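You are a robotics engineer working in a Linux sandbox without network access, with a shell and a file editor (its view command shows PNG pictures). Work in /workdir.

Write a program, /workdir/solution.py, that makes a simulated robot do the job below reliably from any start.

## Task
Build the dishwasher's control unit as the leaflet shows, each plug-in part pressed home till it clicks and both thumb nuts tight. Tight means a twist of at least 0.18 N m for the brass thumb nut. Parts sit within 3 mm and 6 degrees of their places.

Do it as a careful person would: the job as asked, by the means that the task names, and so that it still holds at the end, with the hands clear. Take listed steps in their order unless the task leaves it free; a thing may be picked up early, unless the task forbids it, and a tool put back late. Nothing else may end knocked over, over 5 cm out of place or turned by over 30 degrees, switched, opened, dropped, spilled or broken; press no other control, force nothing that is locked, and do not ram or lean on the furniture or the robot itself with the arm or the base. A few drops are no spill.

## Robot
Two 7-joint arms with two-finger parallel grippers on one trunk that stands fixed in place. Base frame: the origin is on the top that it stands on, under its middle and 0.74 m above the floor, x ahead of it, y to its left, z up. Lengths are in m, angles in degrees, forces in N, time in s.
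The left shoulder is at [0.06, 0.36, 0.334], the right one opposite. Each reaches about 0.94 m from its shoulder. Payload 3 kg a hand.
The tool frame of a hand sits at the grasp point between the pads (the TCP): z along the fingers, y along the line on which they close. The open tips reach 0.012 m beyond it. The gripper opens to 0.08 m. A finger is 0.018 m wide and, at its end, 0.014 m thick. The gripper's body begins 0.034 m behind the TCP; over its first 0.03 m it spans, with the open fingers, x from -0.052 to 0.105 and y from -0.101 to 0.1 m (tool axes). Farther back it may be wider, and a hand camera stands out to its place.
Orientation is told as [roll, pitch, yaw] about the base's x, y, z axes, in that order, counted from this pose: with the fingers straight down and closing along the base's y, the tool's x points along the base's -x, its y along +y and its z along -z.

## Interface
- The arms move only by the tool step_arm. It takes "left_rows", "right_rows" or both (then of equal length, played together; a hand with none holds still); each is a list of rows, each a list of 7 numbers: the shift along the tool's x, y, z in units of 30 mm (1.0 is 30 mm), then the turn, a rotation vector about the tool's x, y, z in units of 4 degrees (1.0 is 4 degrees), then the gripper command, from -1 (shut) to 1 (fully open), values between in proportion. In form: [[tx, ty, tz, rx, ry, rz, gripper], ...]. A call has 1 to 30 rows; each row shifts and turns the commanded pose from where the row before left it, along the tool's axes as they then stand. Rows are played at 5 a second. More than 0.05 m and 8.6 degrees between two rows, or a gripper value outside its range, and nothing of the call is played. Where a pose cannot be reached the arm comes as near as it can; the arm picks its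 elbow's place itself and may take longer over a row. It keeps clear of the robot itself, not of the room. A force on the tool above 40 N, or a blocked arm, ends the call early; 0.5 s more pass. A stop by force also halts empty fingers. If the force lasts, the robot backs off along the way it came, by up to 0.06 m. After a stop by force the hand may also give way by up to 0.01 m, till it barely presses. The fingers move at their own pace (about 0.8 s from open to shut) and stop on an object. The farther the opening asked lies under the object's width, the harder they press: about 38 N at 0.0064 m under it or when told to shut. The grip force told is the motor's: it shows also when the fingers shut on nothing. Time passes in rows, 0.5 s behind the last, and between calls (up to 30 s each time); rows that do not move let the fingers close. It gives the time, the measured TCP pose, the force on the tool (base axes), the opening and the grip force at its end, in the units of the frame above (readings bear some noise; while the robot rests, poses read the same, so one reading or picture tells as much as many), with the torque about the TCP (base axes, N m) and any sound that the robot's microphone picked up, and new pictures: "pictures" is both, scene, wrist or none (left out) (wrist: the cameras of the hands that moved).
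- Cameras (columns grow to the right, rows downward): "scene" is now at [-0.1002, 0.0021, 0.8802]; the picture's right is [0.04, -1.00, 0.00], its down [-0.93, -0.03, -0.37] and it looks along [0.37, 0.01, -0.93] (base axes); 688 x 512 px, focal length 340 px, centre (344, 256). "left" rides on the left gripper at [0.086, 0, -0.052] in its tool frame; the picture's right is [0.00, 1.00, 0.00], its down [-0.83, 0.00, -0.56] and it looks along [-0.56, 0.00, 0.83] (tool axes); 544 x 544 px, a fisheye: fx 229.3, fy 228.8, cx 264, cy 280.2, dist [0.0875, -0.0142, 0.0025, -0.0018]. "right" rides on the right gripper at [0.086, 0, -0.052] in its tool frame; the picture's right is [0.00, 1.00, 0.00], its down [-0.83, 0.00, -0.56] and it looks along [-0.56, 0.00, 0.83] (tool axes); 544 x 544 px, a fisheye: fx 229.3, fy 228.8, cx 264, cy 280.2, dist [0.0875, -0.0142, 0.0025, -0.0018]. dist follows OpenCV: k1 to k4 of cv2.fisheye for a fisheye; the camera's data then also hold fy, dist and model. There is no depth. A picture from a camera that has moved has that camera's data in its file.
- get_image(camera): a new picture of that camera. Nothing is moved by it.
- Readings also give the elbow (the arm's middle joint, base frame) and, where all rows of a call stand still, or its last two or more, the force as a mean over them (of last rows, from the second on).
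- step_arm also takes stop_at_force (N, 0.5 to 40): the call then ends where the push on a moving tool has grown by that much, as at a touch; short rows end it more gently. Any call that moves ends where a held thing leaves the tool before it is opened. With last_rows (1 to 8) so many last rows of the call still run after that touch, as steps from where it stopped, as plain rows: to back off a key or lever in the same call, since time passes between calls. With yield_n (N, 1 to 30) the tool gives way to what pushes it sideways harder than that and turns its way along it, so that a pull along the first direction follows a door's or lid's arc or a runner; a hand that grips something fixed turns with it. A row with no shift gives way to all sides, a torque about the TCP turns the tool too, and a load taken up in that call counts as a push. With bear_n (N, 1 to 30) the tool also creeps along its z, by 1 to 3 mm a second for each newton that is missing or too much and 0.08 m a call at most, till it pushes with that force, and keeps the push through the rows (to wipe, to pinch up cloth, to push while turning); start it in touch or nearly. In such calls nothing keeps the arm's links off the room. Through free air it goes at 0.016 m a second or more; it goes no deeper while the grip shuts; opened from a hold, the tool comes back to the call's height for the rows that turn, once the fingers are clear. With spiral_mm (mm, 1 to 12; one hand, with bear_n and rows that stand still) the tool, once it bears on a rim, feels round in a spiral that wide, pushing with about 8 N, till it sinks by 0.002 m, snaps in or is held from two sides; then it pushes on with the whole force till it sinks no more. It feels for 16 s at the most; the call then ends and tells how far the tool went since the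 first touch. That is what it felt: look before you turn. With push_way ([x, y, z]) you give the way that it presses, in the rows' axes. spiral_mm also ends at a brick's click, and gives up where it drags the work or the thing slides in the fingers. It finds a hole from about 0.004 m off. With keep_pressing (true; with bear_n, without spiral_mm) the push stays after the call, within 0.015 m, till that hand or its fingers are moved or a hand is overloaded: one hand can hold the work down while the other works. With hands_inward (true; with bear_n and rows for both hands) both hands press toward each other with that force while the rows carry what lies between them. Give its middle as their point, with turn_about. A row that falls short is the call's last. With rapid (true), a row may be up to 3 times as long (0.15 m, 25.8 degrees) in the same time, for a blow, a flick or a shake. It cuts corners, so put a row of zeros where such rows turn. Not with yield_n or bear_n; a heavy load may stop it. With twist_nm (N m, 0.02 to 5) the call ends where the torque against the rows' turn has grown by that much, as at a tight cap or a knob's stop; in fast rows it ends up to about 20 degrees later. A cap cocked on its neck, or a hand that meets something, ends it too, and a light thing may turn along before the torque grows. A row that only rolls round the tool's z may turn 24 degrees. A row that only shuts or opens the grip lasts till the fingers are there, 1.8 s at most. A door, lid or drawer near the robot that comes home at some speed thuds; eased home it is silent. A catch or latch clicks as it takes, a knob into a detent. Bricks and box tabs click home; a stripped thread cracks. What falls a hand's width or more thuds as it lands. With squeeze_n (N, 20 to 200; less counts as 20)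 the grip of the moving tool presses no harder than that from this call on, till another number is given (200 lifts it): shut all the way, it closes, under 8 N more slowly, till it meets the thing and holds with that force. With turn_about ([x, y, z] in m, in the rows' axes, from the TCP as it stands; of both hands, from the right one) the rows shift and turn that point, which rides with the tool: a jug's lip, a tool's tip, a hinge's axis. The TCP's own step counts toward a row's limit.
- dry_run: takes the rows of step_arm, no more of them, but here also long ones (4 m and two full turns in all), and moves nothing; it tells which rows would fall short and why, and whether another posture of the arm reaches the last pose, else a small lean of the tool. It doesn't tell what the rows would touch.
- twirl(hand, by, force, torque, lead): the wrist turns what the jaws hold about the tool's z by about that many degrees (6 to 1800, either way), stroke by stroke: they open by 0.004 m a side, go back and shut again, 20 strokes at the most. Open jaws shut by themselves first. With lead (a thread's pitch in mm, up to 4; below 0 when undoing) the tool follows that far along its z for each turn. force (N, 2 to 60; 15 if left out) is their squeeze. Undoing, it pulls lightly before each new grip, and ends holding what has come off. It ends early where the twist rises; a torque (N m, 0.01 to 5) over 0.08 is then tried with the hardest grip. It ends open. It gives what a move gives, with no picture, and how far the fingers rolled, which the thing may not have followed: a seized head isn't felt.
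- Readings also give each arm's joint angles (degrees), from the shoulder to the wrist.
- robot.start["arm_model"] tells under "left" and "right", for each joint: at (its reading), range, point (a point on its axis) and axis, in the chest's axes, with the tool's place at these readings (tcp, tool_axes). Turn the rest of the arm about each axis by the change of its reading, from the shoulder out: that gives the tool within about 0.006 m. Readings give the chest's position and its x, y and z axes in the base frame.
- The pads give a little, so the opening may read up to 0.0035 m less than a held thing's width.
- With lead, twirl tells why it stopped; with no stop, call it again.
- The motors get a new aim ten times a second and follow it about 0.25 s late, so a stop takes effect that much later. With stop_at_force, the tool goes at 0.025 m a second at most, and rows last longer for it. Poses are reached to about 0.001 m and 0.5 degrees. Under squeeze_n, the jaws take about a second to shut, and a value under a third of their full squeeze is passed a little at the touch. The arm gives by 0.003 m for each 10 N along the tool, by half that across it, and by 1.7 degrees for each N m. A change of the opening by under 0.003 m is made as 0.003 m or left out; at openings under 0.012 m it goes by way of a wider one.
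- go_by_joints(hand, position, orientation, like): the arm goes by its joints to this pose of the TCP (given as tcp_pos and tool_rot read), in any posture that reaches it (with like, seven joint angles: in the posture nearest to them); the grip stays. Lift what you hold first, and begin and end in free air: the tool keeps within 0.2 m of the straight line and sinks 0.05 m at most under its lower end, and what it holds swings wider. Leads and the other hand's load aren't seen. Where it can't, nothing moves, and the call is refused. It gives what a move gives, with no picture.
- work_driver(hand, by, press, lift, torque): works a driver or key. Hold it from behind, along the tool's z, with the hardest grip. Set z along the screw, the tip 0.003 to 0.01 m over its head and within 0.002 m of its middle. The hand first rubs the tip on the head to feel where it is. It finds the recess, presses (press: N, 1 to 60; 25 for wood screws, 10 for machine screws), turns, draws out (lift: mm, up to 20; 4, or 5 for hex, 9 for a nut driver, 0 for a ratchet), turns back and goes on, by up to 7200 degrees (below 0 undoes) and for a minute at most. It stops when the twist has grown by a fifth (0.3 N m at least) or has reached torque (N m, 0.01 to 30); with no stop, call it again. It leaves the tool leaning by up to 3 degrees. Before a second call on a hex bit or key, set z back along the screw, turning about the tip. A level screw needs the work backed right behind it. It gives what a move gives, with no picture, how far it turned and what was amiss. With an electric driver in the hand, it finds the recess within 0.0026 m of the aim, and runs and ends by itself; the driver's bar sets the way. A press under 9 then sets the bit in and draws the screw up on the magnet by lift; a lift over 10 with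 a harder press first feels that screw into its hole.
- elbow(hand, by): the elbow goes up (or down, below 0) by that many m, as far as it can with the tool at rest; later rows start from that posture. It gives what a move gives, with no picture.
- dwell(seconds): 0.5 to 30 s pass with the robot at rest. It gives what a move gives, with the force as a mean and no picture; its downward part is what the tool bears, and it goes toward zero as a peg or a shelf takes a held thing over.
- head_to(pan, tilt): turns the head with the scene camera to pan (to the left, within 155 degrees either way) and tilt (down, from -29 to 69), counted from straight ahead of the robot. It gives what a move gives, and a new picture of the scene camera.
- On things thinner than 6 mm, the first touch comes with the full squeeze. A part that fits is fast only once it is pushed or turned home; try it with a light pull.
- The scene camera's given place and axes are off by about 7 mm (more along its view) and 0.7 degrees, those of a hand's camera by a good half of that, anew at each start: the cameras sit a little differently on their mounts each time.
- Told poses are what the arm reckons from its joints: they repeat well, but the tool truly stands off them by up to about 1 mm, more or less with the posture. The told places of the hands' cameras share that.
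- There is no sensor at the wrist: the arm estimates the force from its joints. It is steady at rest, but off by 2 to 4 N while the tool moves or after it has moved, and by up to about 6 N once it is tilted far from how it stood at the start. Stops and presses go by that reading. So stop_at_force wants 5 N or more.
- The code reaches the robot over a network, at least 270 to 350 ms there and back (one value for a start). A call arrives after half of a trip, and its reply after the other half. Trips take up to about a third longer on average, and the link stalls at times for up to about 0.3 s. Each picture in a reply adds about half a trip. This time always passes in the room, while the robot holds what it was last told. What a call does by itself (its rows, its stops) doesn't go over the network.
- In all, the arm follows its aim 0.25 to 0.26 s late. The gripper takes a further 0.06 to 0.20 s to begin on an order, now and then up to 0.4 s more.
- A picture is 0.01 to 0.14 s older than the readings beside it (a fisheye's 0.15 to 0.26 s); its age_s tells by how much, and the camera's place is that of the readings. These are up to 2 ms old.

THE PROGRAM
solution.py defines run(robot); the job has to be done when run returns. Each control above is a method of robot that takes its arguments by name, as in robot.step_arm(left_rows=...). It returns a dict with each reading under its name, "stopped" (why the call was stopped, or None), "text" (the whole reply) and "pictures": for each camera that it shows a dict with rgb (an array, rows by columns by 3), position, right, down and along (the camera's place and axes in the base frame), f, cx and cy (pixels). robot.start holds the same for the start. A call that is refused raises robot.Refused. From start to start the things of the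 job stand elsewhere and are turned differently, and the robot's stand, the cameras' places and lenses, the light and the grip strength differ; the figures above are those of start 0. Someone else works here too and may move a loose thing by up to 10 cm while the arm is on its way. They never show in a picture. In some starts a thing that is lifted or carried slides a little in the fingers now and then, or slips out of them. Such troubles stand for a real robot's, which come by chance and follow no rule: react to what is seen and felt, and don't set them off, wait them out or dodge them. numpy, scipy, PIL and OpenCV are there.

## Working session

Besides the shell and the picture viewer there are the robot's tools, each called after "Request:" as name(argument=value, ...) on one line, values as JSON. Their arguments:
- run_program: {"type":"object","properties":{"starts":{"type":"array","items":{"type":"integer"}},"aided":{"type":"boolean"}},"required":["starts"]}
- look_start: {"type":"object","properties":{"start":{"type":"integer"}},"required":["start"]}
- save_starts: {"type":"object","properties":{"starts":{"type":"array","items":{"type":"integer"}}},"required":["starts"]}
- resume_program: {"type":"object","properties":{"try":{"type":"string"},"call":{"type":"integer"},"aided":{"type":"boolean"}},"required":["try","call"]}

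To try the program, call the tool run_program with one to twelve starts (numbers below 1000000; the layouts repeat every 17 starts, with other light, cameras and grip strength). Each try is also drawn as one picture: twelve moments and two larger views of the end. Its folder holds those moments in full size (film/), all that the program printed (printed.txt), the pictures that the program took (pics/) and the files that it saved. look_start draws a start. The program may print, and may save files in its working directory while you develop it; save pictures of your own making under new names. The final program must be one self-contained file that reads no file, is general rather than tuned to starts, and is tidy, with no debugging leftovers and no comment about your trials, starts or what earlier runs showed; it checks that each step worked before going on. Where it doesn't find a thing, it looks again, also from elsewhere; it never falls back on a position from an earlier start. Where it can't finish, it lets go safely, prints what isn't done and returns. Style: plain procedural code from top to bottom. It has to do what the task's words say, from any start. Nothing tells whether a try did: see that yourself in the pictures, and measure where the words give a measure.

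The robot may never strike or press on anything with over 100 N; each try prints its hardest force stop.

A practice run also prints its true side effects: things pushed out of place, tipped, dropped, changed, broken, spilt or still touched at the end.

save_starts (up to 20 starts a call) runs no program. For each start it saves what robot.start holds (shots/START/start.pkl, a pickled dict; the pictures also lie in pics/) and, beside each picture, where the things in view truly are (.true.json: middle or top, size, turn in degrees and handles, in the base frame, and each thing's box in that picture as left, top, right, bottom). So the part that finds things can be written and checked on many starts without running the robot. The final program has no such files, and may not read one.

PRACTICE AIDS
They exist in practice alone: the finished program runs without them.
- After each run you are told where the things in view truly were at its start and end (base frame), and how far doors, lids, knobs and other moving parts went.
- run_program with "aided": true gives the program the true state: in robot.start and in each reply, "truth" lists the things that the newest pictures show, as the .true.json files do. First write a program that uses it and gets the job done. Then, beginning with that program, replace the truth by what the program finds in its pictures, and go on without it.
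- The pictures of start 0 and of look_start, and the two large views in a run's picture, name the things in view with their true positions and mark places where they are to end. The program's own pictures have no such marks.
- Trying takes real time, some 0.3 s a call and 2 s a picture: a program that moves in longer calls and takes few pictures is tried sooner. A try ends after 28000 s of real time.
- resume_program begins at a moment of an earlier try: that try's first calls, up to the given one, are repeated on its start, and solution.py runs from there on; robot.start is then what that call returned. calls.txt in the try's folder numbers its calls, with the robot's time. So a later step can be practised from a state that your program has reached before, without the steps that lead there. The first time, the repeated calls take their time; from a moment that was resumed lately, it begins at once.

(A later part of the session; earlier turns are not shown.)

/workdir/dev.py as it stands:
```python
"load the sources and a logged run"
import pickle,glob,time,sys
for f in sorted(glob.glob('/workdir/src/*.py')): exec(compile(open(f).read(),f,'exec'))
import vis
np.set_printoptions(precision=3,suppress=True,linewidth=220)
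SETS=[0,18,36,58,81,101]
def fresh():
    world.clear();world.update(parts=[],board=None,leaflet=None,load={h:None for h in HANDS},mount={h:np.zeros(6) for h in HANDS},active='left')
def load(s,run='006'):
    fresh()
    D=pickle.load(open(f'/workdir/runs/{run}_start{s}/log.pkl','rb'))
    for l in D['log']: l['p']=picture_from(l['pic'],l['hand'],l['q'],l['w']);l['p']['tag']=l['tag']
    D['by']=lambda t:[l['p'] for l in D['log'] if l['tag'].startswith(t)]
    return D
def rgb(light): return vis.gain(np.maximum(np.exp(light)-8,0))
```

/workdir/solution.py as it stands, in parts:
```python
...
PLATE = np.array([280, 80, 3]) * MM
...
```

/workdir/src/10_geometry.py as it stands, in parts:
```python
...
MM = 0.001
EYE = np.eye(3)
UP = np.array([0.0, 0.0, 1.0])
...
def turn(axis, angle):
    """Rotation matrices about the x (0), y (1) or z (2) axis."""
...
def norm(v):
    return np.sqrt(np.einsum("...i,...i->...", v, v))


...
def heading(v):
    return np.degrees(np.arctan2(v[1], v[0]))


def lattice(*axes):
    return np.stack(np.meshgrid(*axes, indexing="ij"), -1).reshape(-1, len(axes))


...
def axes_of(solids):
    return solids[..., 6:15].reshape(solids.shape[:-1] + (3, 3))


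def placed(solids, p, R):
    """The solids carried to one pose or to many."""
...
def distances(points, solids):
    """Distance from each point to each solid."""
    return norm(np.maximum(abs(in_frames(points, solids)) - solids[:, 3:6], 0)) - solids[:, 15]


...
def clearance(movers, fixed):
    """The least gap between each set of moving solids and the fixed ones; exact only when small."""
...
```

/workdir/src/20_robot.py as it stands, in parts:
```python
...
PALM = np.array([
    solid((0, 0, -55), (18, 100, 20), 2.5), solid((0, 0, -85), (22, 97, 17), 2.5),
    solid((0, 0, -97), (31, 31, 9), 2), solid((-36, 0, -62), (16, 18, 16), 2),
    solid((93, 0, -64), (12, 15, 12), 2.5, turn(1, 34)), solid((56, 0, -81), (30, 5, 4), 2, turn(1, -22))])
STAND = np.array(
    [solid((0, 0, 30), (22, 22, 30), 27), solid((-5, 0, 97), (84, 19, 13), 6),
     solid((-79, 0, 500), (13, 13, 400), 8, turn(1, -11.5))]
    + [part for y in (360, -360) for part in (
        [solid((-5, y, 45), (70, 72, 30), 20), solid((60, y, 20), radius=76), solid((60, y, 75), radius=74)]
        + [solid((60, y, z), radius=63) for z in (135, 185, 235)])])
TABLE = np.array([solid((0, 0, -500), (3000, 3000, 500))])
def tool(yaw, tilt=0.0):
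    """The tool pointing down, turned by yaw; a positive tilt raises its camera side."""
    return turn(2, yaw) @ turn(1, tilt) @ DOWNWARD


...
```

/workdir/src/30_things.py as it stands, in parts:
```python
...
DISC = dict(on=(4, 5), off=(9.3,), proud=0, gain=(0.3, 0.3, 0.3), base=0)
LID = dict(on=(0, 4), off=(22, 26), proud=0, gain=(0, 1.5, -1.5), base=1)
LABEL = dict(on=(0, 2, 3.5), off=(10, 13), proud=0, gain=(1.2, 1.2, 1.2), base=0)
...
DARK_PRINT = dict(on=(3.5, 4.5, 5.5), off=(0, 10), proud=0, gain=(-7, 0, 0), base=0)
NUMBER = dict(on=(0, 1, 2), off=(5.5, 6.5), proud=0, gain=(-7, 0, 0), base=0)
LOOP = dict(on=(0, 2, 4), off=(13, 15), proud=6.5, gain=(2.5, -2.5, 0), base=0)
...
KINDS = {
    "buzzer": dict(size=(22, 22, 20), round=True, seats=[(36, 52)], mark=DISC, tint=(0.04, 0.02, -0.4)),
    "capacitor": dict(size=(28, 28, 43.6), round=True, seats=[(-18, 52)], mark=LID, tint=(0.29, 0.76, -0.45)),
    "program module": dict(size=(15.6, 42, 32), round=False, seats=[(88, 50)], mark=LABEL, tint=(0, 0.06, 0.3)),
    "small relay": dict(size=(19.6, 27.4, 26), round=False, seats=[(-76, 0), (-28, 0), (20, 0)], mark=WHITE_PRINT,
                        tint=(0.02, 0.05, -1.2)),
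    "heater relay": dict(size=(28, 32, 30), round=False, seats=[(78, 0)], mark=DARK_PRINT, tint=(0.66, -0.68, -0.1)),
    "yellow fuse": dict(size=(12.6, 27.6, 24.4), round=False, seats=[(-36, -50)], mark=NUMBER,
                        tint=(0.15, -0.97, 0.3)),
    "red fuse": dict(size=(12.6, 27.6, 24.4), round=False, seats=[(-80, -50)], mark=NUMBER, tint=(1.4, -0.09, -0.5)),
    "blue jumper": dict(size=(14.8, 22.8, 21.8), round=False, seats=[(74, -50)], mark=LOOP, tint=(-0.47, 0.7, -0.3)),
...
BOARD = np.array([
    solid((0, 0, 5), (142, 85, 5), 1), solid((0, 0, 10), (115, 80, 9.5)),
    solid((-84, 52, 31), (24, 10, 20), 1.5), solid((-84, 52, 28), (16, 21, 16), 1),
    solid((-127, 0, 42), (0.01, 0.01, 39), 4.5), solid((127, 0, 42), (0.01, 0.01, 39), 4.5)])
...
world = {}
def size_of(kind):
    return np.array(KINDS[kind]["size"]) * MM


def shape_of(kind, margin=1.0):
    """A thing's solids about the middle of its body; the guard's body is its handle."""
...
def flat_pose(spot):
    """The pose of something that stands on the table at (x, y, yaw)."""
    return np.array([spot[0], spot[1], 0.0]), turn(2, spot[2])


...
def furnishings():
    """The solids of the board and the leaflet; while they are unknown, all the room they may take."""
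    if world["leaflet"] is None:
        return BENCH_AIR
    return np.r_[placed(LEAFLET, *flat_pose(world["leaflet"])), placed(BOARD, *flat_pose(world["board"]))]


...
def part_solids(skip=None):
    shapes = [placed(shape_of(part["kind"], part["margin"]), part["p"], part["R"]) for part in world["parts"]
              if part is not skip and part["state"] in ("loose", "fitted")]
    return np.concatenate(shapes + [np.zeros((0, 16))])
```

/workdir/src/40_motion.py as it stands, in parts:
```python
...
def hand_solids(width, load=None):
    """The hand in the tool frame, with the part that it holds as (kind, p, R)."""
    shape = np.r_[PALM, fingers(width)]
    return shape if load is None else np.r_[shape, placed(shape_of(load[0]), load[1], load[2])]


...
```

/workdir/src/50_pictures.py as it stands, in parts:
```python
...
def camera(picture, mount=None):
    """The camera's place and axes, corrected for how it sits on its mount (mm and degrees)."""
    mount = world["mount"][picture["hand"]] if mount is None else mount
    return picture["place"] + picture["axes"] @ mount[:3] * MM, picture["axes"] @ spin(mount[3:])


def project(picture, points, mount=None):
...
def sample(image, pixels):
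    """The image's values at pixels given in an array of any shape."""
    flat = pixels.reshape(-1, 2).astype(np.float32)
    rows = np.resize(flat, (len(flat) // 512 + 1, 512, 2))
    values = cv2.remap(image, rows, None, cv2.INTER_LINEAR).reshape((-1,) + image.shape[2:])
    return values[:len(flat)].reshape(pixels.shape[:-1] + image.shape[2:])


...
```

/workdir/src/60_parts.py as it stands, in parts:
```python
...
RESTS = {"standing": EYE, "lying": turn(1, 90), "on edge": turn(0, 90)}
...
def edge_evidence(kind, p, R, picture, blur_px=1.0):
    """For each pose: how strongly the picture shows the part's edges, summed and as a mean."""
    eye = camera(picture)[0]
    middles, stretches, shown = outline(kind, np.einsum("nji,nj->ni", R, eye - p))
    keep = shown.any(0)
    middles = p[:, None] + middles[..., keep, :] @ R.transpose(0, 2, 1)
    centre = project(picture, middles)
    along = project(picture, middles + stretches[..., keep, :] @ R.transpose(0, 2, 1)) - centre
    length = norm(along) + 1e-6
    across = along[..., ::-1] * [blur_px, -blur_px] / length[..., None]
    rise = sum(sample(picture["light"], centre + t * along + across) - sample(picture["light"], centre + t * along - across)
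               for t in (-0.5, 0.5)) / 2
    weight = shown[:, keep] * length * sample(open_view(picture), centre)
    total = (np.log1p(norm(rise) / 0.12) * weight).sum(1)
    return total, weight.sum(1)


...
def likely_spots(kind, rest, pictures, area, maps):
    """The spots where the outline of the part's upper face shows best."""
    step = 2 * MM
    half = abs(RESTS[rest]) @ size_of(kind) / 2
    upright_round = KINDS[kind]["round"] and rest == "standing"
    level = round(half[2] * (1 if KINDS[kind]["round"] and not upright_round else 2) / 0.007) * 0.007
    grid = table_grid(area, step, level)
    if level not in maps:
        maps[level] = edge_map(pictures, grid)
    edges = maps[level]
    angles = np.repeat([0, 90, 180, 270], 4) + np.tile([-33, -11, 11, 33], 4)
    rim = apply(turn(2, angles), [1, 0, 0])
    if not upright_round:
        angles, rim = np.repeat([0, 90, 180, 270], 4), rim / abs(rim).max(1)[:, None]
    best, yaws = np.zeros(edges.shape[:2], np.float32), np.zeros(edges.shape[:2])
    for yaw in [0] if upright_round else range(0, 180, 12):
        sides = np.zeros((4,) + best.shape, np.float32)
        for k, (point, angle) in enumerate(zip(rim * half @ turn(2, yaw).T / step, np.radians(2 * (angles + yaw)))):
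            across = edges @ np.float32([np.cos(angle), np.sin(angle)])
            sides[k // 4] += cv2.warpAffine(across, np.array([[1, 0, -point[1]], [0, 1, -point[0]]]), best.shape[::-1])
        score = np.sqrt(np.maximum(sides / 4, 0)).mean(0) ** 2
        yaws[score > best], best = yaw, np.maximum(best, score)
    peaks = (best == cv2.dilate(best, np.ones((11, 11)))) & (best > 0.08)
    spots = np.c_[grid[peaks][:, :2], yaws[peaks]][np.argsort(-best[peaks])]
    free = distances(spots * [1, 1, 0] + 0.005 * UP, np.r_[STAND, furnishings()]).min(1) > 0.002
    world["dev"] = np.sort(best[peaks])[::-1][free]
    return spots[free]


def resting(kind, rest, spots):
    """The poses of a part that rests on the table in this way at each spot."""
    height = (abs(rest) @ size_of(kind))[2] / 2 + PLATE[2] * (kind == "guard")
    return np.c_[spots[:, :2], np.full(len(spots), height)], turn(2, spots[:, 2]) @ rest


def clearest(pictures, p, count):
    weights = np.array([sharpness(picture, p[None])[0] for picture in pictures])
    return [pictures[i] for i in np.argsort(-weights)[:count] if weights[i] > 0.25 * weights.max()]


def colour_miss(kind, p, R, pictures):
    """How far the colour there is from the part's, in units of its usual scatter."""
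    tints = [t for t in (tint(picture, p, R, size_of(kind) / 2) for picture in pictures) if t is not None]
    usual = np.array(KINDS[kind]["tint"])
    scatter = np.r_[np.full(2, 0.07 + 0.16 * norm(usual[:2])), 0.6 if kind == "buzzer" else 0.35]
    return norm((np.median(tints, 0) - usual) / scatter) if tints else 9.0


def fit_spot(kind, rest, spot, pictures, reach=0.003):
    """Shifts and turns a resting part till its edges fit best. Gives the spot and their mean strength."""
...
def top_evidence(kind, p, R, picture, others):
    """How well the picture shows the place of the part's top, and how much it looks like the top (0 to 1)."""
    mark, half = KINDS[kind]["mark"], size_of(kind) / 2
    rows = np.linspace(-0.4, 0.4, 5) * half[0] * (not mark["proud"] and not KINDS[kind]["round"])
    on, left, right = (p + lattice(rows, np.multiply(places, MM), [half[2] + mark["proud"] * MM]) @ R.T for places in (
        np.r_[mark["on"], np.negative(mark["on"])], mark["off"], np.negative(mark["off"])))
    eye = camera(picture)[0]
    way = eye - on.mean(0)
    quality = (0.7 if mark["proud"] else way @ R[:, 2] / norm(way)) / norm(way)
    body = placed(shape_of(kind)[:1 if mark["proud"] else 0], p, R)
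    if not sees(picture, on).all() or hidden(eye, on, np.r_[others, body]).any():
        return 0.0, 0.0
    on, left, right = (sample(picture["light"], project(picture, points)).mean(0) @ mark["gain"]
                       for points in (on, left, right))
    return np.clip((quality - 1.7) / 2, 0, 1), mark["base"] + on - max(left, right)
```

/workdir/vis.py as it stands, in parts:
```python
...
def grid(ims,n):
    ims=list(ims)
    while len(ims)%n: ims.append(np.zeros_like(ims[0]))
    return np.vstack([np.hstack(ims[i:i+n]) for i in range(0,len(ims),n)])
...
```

View /workdir/v/a.png

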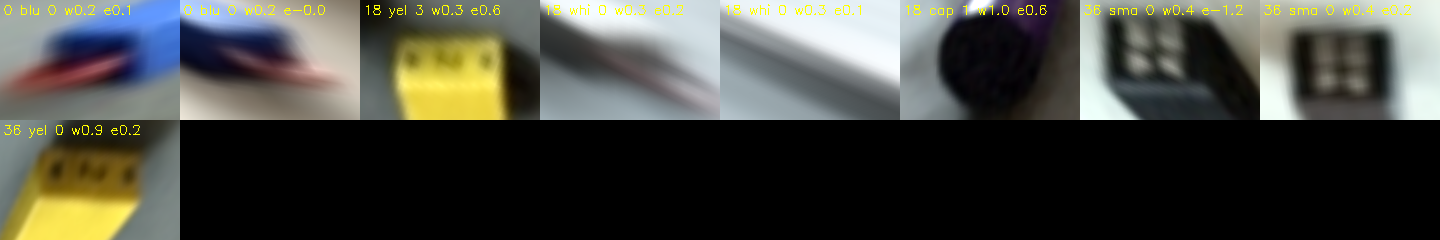

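```bash
cd /workdir && python3 - <<'E'
s=open('src/30_things.py').read()
s=s.replace("NUMBER = dict(on=(0, 1, 2), off=(5.5, 6.5), proud=0, gain=(-7, 0, 0), base=0)","NUMBER = dict(on=(0.8, 9.5, 10.5), off=(5.5, 6.5), proud=0, gain=(-3.5, 0, 3), base=0)")
s=s.replace("gain=(0, 1.5, -1.5), base=1)","gain=(0.05, 2.05, -1.95), base=1.1)")
open('src/30_things.py','w').write(s)
s=open('src/60_parts.py').read()
s=s.replace('''    spots = np.c_[grid[peaks][:, :2], yaws[peaks]][np.argsort(-best[peaks])]
    free = distances(spots * [1, 1, 0] + 0.005 * UP, np.r_[STAND, furnishings()]).min(1) > 0.002
    world["dev"] = np.sort(best[peaks])[::-1][free]
    return spots[free]
''','''    spots = np.c_[grid[peaks][:, :2], yaws[peaks], best[peaks]][np.argsort(-best[peaks])]
    return spots[distances(np.c_[spots[:, :2], 0 * spots[:, 0]] + 0.005 * UP, np.r_[STAND, furnishings()]).min(1) > 0.002]
''').replace('''"""The spots where the outline of the part's upper face shows best."""''','''"""The spots where the outline of the part's upper face shows best, each with how well."""''')
s=s.replace('''    return total, weight.sum(1)''','''    return total, weight.sum(1)''')
s+='''def spot_of(part):
    """A part's pose as a spot on the table and the way it rests there."""
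    return np.r_[part["p"][:2], 0], part["R"]


def sightings(kinds, rests, pictures, area):
    """Where parts of these kinds seem to be, the best first, as (merit, kind, p, R)."""
    found, maps = [], {}
    for kind in kinds:
        for rest in rests(kind):
            for *spot, match in likely_spots(kind, rest, pictures, area, maps)[:90 if kind == "capacitor" else 20]:
                (p,), (R,) = resting(kind, RESTS[rest], np.array([spot]))
                best = clearest(pictures, p, 6)
                miss = colour_miss(kind, p, R, best)
                if miss < 3.5 and match + 0.1 * (kind == "capacitor") > 0.2 + 0.04 * miss:
                    spot, strength = fit_spot(kind, RESTS[rest], np.array(spot), best[:4], 0.0045)
                    (p,), (R,) = resting(kind, RESTS[rest], spot[None])
                    found.append((match + 0.4 * strength - 0.1 * miss + 0.2 * (kind == "capacitor"), kind, p, R))
    return sorted((f for f in found if f[0] > 0.8), key=lambda f: -f[0])


def adopt(found):
    """Gives the sightings to the parts that are missing, unless something else is known to be there."""
    for merit, kind, p, R in found:
        part = next((part for part in world["parts"] if part["kind"] == kind and part["state"] == "missing"), None)
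        taken = np.r_[TABLE[:0], part_solids(), BOARD_PLACE()]
        if part is not None and clearance(placed(shape_of(kind, 0)[:1], p, R), taken) > -0.006:
            part.update(state="loose", p=p, R=R, margin=3.0, top_known=KINDS[kind]["mark"] is None, merit=merit)


def BOARD_PLACE(): return placed(BOARD[:1], *flat_pose(world["board"]))


def read_top(part, pictures):
    """Settles which way the part's top points, as far as the pictures tell.

    Gives the possible poses, the likeliest first, as (score, how well seen, p, R)."""
    kind, (spot, rest) = part["kind"], spot_of(part)
    near = [picture for picture in pictures if norm(camera(picture)[0] - part["p"]) < 0.3]
    near = clearest(near, part["p"], 6) if near else []
    others, options = np.r_[part_solids(part), furnishings()], []
    for quarter in (0,) if KINDS[kind]["round"] else (0, 90):
        fitted, strength = fit_spot(kind, rest, spot + [0, 0, quarter], near or clearest(pictures, part["p"], 4))
        alone = [resting(kind, rest, fit_spot(kind, rest, fitted, [picture], 0.0015)[0][None]) for picture in near]
        (p,), (R,) = resting(kind, rest, fitted[None])
        for flip in (EYE, turn(1, 180)):
            seen, likeness = np.reshape([top_evidence(kind, q[0], S[0] @ flip, picture, others)
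                                         for picture, (q, S) in zip(near, alone)], (-1, 2)).T
            options.append((2.5 * strength + seen @ (likeness.clip(0, 1) - 0.45), seen.sum(), p, R @ flip,
                            seen @ (likeness.clip(0, 1) - 0.45)))
    options.sort(key=lambda option: -option[0])
    part.update(p=options[0][2], R=options[0][3], margin=1.5 if near else 3.0,
                top_known=options[0][4] > 0.3 and options[0][0] - options[1][0] > 0.35)
    return options


'''
open('src/60_parts.py','w').write(s)
E
cat > t3.py <<'E'
exec(open('dev.py').read())
CAL=pickle.load(open('cal.pkl','rb'))
UPRIGHT=('buzzer','heater relay','spacer','guard','thumb nut')
for s in SETS:
    D=load(s);world.update(CAL[s]);t=time.time();P=D['by']('survey')+D['by']('board')
    world['parts']=[dict(kind=k,state='missing') for k in KINDS for _ in KINDS[k]['seats']]
    F=sightings(KINDS,lambda k:['standing' if k in UPRIGHT else 'lying'],P,WORK_AREA);adopt(F)
    print(s,round(time.time()-t,1),len(F),'merit min %.2f'%min(p.get('merit',0) for p in world['parts']),end=' ')
    used=[p['merit'] for p in world['parts'] if 'merit' in p];print('best unused',[(round(f[0],2),f[1][:3]) for f in F if f[0] not in used][:3]);t=time.time()
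    out=[]
    for pt in world['parts']:
        if pt['state']=='missing': out.append('MISSING '+pt['kind']);continue
        T=min(D['parts'],key=lambda x:norm(x['p']-pt['p']));d=norm(T['p']-pt['p'])
        if d>.008 or T['kind']!=pt['kind']: out.append('?%s %s'%(pt['kind'],pt['p'].round(3)))
        if KINDS[pt['kind']]['mark']:
            o=read_top(pt,D['by'](''))
            out.append('%s%s%.1f/%.1f@%d'%(pt['kind'][:3],'+' if pt['top_known'] else '?',o[0][4],o[0][0]-o[1][0],(heading(pt['R'][:,2])-T['x']['yaw']+45)%360-45 if pt['R'][2,2]<.5 else 999))
    print('  ',round(time.time()-t,1),' '.join(out))
E
python3 t3.py
```

```text
0 14.3 18 merit min 1.18 best unused [(np.float64(1.0), 'pro'), (np.float64(0.83), 'whi')]
   5.6 buz+1.1/1.1@999 cap+0.4/0.8@181 pro+1.0/1.0@179 sma+1.2/1.3@180 sma?0.0/0.1@179 sma+0.7/1.0@180 hea+2.6/1.7@999 yel?0.0/0.3@180 red+1.0/1.3@180 blu+2.0/2.9@0 whi+1.1/2.0@0
18 15.7 18 merit min 0.98 best unused [(np.float64(0.87), 'buz'), (np.float64(0.84), 'whi')]
   4.5 buz+1.4/1.4@999 cap+0.3/0.4@179 pro+0.9/1.6@180 sma?0.3/0.3@180 sma+0.9/1.1@180 sma?0.0/0.1@90 hea+0.6/0.5@999 yel+0.4/1.2@179 red?0.0/0.5@181 blu+1.9/2.8@1 whi+1.7/2.6@1
36 12.0 19 merit min 0.94 best unused [(np.float64(0.88), 'buz'), (np.float64(0.84), 'buz'), (np.float64(0.83), 'whi')]
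   4.4 buz+1.0/1.0@999 cap+0.5/1.2@178 pro+0.4/1.5@180 sma?0.5/0.3@180 sma+0.4/0.4@179 sma+0.4/0.6@180 hea+2.4/2.4@999 yel?0.0/0.7@180 red+0.4/1.4@179 blu+2.2/3.6@0 whi+1.5/2.3@1 ?thumb nut [ 0.206 -0.122  0.006]
58 12.0 16 merit min 1.04 best unused []
   4.2 buz+1.6/1.6@999 cap+0.9/1.6@180 pro+0.5/0.6@180 sma+1.2/1.2@180 sma+0.6/0.8@180 sma+1.3/1.7@180 hea+2.2/2.2@999 yel+1.1/1.5@178 red+0.8/1.7@181 blu?-0.8/0.0@1 whi+0.6/0.7@2 ?thumb nut [ 0.274 -0.463  0.006]
81 13.0 17 merit min 1.10 best unused [(np.float64(1.05), 'gua')]
   4.2 buz+0.5/0.5@999 cap+0.4/1.5@179 pro+0.4/0.7@179 sma+0.9/1.0@180 sma+0.4/0.7@180 sma?0.0/0.5@181 hea+2.2/1.3@999 yel?0.1/0.6@180 red?0.1/0.7@180 blu+2.1/3.5@1 whi+2.6/4.1@1 ?thumb nut [ 0.226 -0.464  0.006]
101 11.2 20 merit min 1.03 best unused [(np.float64(0.85), 'buz'), (np.float64(0.84), 'buz'), (np.float64(0.82), 'buz')]
   3.8 buz+1.1/1.1@999 cap+0.6/0.9@181 pro+1.4/1.5@179 sma?0.0/0.3@179 sma+2.3/2.3@180 sma+0.5/0.8@179 hea+0.6/0.5@999 yel?0.0/0.3@180 red+0.6/0.7@179 blu+1.1/2.5@2 whi+2.7/3.8@1
```

```bash
cd /workdir && cat > t4.py <<'E'
exec(open('dev.py').read())
CAL=pickle.load(open('cal.pkl','rb'));FIT=pickle.load(open('fit.pkl','rb'))
np.set_printoptions(precision=2)
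for k in ('yellow fuse','red fuse'):
  for s in SETS:
    D=load(s);world.update(CAL[s]);n=[i for i,p in enumerate(D['parts']) if p['kind']==k][0]
    for pic in D['by']('part %d'%n)[:1]:
        b=fit_spot(k,RESTS['lying'],FIT[s,n],[pic],.0015)[0]
        (p,),(R,)=resting(k,RESTS['lying'],b[None]);R=R@turn(1,180);h=size_of(k)/2
        if (camera(pic)[0]-p)@R[:,2]<0: R=R@turn(1,180)
        g=lattice(np.arange(-12,12.1,1.5)*MM,np.linspace(-.4,.4,5)*h[0],[h[2]])[:,[1,0,2]]
        c=sample(pic['light'],project(pic,p+g@R.T)).reshape(-1,5,3).mean(1);c-=np.median(c,0)
        print(k[:3],s,np.array(top_evidence(k,p,R,pic,TABLE)),'R',(c[:,0]*100).round().astype(int),'B',(c[:,2]*100).round().astype(int))
E
python3 t4.py
```

```text
yel 0 [0.16 0.65] R [ 12  -3   0   5   9   9  -4 -17  -8  -2  -4   4  14  12   5  -3   0] B [ 73  28  14   1 -16 -28 -50 -59 -41 -35 -49 -29   0   7  17  23  18]
yel 18 [0.74 0.53] R [-35 -41 -25  -7  -1   0  -8  -4   1   0  11  20  20  11  -7   1  16] B [  5 -13  -7  -2  -5  -3 -19  -7   0  -9   9  23  27  34  32  38  39]
yel 36 [0.85 0.48] R [ 12 -16 -38 -12   3   3  -3 -11   0   1  -5   9  20  19   4 -17  -5] B [ 19   6 -18   3   1  -5   0 -15  -5  -4 -20  -1  14  25  21   0  52]
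yel 58 [1.   1.41] R [  2  -2   8  15  15   7 -15  -6  -8 -15   0  12  15  10  -2 -23  -4] B [ 67  74  55   6 -14 -12 -53 -26 -29 -45 -24 -10   3  35  64  11   0]
yel 81 [0.28 0.62] R [  0 -15 -15  12  17  13  -2  -1   0  -2   3  18  24  24  -3 -16  17] B [ 30   8  -5   8   2  -4 -26 -21 -22 -26 -23   0   8  15   2  -9  19]
yel 101 [0.   0.94] R [ 3  4 -5  0  4 -4 -9 -4 -2  0  6 13 17 14 -5 -1 12] B [ 66  82  52  15   1 -20 -25 -18 -20 -19 -12 -12  -3  11   0  33  31]
red 0 [0.67 1.53] R [ -1   5 -14  -1   2  -5 -12 -16 -12 -20   0  25  19  29  83  83  71] B [ 10  42   0 -13 -18 -25 -18  -8  -8 -22 -17   9   0  48 144 154 143]
red 18 [1.   0.06] R [-5 -1  0 -1  0  0 -1 -3 -1  2  2  1  2  4  5  2  2] B [16 -2  3 -2 -2 -2  3 -4 -2  5  1 -2  0  0  4  1 -6]
red 36 [0.8  1.09] R [ 14   1  -3  -1   4  -8 -30 -28 -27 -19   2   9  11   2  -2   0   1] B [ 46  23   4 -11  -8  -6 -17 -10  -9  -8   4  -2   0  11  34  37   0]
red 58 [0.39 1.49] R [ -3  -1  -1   4   7   6  -7 -20 -21 -15  -6   7  13   9   4   0   0] B [ 21  54  48  15  -9  -9 -15 -27 -24 -19 -19  -5   0   9  42  57  56]
red 81 [0.76 0.54] R [  7 -11  -4  20   0   0  -8 -27 -30 -30 -21   3  14  22  21  12  16] B [ -5  12  64  93  23  -2 -11 -13  -9 -11  -4   0  -1  31  71  90 114]
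red 101 [1.   1.44] R [  9  -3   4  15  14   8 -25 -24 -20 -26   0   8  11   6 -12 -10  -4] B [  0  27  21   1  -8  -5 -25  -1   3 -13  -3 -13  -8   1  14  15  18]
```

```bash
cd /workdir && python3 - <<'E'
s=open('src/30_things.py').read()
s=s.replace("NUMBER = dict(on=(0.8, 9.5, 10.5), off=(5.5, 6.5), proud=0, gain=(-3.5, 0, 3), base=0)",
"""THIN_NUMBER = dict(on=(0.6, 1.8, 9.8), off=(5.5, 6.5), proud=0, gain=(-4, -4, 0), base=0)
BOLD_NUMBER = dict(on=(0.6, 1.8), off=(5.5, 6.5), proud=0, gain=(-5, 0, 0), base=0)""")
s=s.replace("seats=[(-36, -50)], mark=NUMBER","seats=[(-36, -50)], mark=THIN_NUMBER").replace("seats=[(-80, -50)], mark=NUMBER, tint","seats=[(-80, -50)], mark=BOLD_NUMBER,\n                     tint")
open('src/30_things.py','w').write(s)
s=open('src/60_parts.py').read()
s=s.replace('''    on, left, right = (sample(picture["light"], project(picture, points)).mean(0) @ mark["gain"]
                       for points in (on, left, right))
    return np.clip((quality - 1.7) / 2, 0, 1), mark["base"] + on - max(left, right)
''','''    shifts = np.array([-1, 0, 1])[:, None, None] * MM * R[:, 1]
    on, left, right = (sample(picture["light"], project(picture, points + shifts)).mean(1) @ mark["gain"]
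                       for points in (on, left, right))
    return np.clip((quality - 1.7) / 2, 0, 1), mark["base"] + (on - np.maximum(left, right)).max()
''')
open('src/60_parts.py','w').write(s)
E
cat > t4.py <<'E'
exec(open('dev.py').read())
CAL=pickle.load(open('cal.pkl','rb'));FIT=pickle.load(open('fit.pkl','rb'));ST={}
for s in SETS:
    D=load(s);world.update(CAL[s]);world['parts']=D['parts']
    for pt in D['parts']: pt['margin']=1
    for n,pt in enumerate(D['parts']):
        k=pt['kind'];others=np.r_[part_solids(pt),furnishings()]
        if pt['x']['tilt']<45 or (s,n) not in FIT: continue
        for pic in clearest(D['by'](''),pt['p'],6):
          for qt in ((0,) if KINDS[k]['round'] else (0,90)):
            b=fit_spot(k,RESTS['lying'],FIT[s,n]+[0,0,qt],[pic],.0015)[0]
            (p,),(R,)=resting(k,RESTS['lying'],b[None])
            for fl in (0,180):
                w,e=top_evidence(k,p,R@turn(1,fl),pic,others)
                if w>.25: ST.setdefault(k,([],[]))[qt==0 and (fl==0)==('jumper' in k)].append(e)
np.set_printoptions(precision=2)
for k,(f,t) in ST.items(): print('%-15s'%k,len(t),'top',np.sort(t)[:4],np.median(t).round(2),len(f),'plain',np.sort(f)[-4:])
E
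python3 t4.py
```

```text
small relay     31 top [0.13 1.06 1.41 1.76] 2.55 77 plain [0.06 0.07 0.08 0.08]
red fuse        10 top [0.91 1.18 1.28 1.37] 1.4 21 plain [0.06 0.08 0.13 0.13]
yellow fuse     7 top [0.53 0.71 0.93 1.07] 1.07 23 plain [0.23 0.26 0.39 0.68]
white jumper    21 top [0.84 1.06 1.4  1.43] 1.96 53 plain [0.2  0.21 0.33 0.36]
blue jumper     19 top [0.81 0.81 1.08 1.71] 2.32 59 plain [0.05 0.09 0.1  0.13]
program module  10 top [1.25 1.27 1.32 1.33] 1.39 19 plain [0.17 0.23 0.43 1.11]
capacitor       8 top [0.89 0.96 1.01 1.02] 1.02 10 plain [-0.52 -0.52 -0.47  0.38]
```

```bash
cd /workdir && cat > src/70_planning.py <<'E'
# ---------------------------------------------------------------- planning grasps

HOVER = 0.065
PAD = lattice(np.linspace(-8, 8, 9), [0], np.linspace(-5, 11, 9)) * MM


def is_upright(part):
    return part["R"][2, 2] > 0.7 or (KINDS[part["kind"]]["mark"] is None and part["R"][2, 2] < -0.7)


def lowest(solids):
    return (solids[..., 2] - (abs(axes_of(solids)[..., 2, :]) * solids[..., 3:6]).sum(-1) - solids[..., 15]).min(-1)


def grips(kind, rest, tipping, floor):
    """Ways to hold a part that rests as given, with the fingers closing along y, the best first.

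    The part is to be tipped about y by that angle and set down with the fingers above floor.
    Each way is a cost and the tool's pose from the part's middle."""
    half = abs(rest) @ size_of(kind) / 2
    tilts = np.array([-35, -32, -29, 52, 55, 58]) - 20 * (tipping < 0) if tipping else [0, -12, 12, -24, 24]
    tilts = np.array([-35, -32, -29]) * np.sign(tipping) + 0 if False else tilts
    ways = lattice(tilts, np.arange(-24, 25, 1.5 if tipping else 3) * MM, np.arange(-6, 30, 1.0 if tipping else 2) * MM)
    p, R = np.c_[ways[:, 1], 0 * ways[:, 1], ways[:, 2]], tool(0, ways[:, 0])
    hand = hand_solids(2 * half[1])
    tipped = turn(1, tipping)
    fits = lowest(placed(hand, p, R)) + half[2] > 0.0012 - PLATE[2] * 0
    fits &= lowest(placed(hand, p @ tipped.T, tipped @ R)) + (abs(tipped) @ half)[2] > floor
    p, R, tilt = p[fits], R[fits], ways[fits, 0]
    face = half.copy()
    if KINDS[kind]["round"] and abs(rest[1, 2]) < 0.5:
        face[2 if abs(rest[0, 2]) > 0.5 else 0] = 0.005
    pads = p[:, None] + PAD @ R.transpose(0, 2, 1)
    touching = (abs(pads) <= face + 1e-5).all(-1)
    cover = touching.mean(1) / min(1, face[0] * face[2] / 81e-6, face[0] / 0.009, face[2] / 0.009)
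    middle = (pads * touching[..., None]).sum(1) / np.maximum(touching.sum(1), 1)[:, None]
    cost = 4 * np.maximum(0.75 - cover, 0) + abs(middle[:, 0]) * (20 if tipping else 120) + abs(tilt) / 20 * (not tipping)
    good = (cover > 0.16) & (clearance(placed(PALM, p, R), placed(shape_of(kind), np.zeros(3), rest)) > 0.002)
    order = np.flatnonzero(good)[np.argsort(cost[good])]
    return cost[order], p[order], R[order], cover[order], tilt[order]


E
cat > t4.py <<'E'
exec(open('dev.py').read())
fresh()
for t in (0,-15,-25,-35,-40,-45,45,50,55,60,70): print(t,(-lowest(placed(hand_solids(.028),np.zeros(3),tool(0,t)))*1e3).round(1),end='; ')
print()
for k in ('capacitor','program module','small relay','red fuse','blue jumper'):
    for tip in (90,-90):
        rest=turn(1,-tip)
        c,p,R,cov,tilt=grips(k,rest,tip,.0012)
        print(k,tip,len(c),[(int(tilt[i]),(p[i,::2]*1e3).round(1).tolist(),round(float(cov[i]),2)) for i in range(min(3,len(c)))])
E
sed -i 's/    tilts = np.array(\[-35, -32, -29, 52, 55, 58\]) - 20 \* (tipping < 0) if tipping else \[0, -12, 12, -24, 24\]/    tilts = np.arange(-38, -19, 3) + 90 * (tipping < 0) if tipping else [0, -12, 12, -24, 24]/; /if False else tilts/d; s/ - PLATE\[2\] \* 0//' src/70_planning.py; python3 t4.py
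```

```text
0 12.3; -15 14.2; -25 14.9; -35 15.6; -40 26.4; -45 37.1; 45 15.0; 50 14.8; 55 18.2; 60 24.0; 70 35.1; 
capacitor 90 963 [(-35, [-1.5, 3.0], 1.13), (-32, [-1.5, 3.0], 1.11), (-35, [-1.5, 4.0], 1.11)]
capacitor -90 467 [(55, [1.5, 7.0], 0.84), (55, [1.5, 6.0], 0.93), (55, [1.5, 8.0], 0.76)]
program module 90 219 [(-32, [-7.5, 9.0], 0.68), (-32, [-9.0, 9.0], 0.66), (-32, [-10.5, 9.0], 0.63)]
program module -90 102 [(52, [7.5, 9.0], 0.61), (52, [9.0, 9.0], 0.58), (52, [10.5, 9.0], 0.56)]
small relay 90 191 [(-35, [-7.5, 8.0], 0.69), (-35, [-7.5, 9.0], 0.64), (-35, [-9.0, 8.0], 0.64)]
small relay -90 145 [(52, [10.5, 7.0], 0.62), (55, [4.5, 10.0], 0.59), (55, [6.0, 10.0], 0.57)]
red fuse 90 32 [(-35, [-7.5, 11.0], 0.46), (-35, [-9.0, 11.0], 0.44), (-35, [-7.5, 12.0], 0.39)]
red fuse -90 18 [(52, [12.0, 10.0], 0.37), (52, [12.0, 11.0], 0.32), (52, [13.5, 10.0], 0.32)]
blue jumper 90 33 [(-35, [-9.0, 10.0], 0.45), (-35, [-9.0, 11.0], 0.41), (-35, [-10.5, 10.0], 0.41)]
blue jumper -90 22 [(55, [6.0, 13.0], 0.29), (52, [13.5, 9.0], 0.3), (55, [7.5, 13.0], 0.27)]
```

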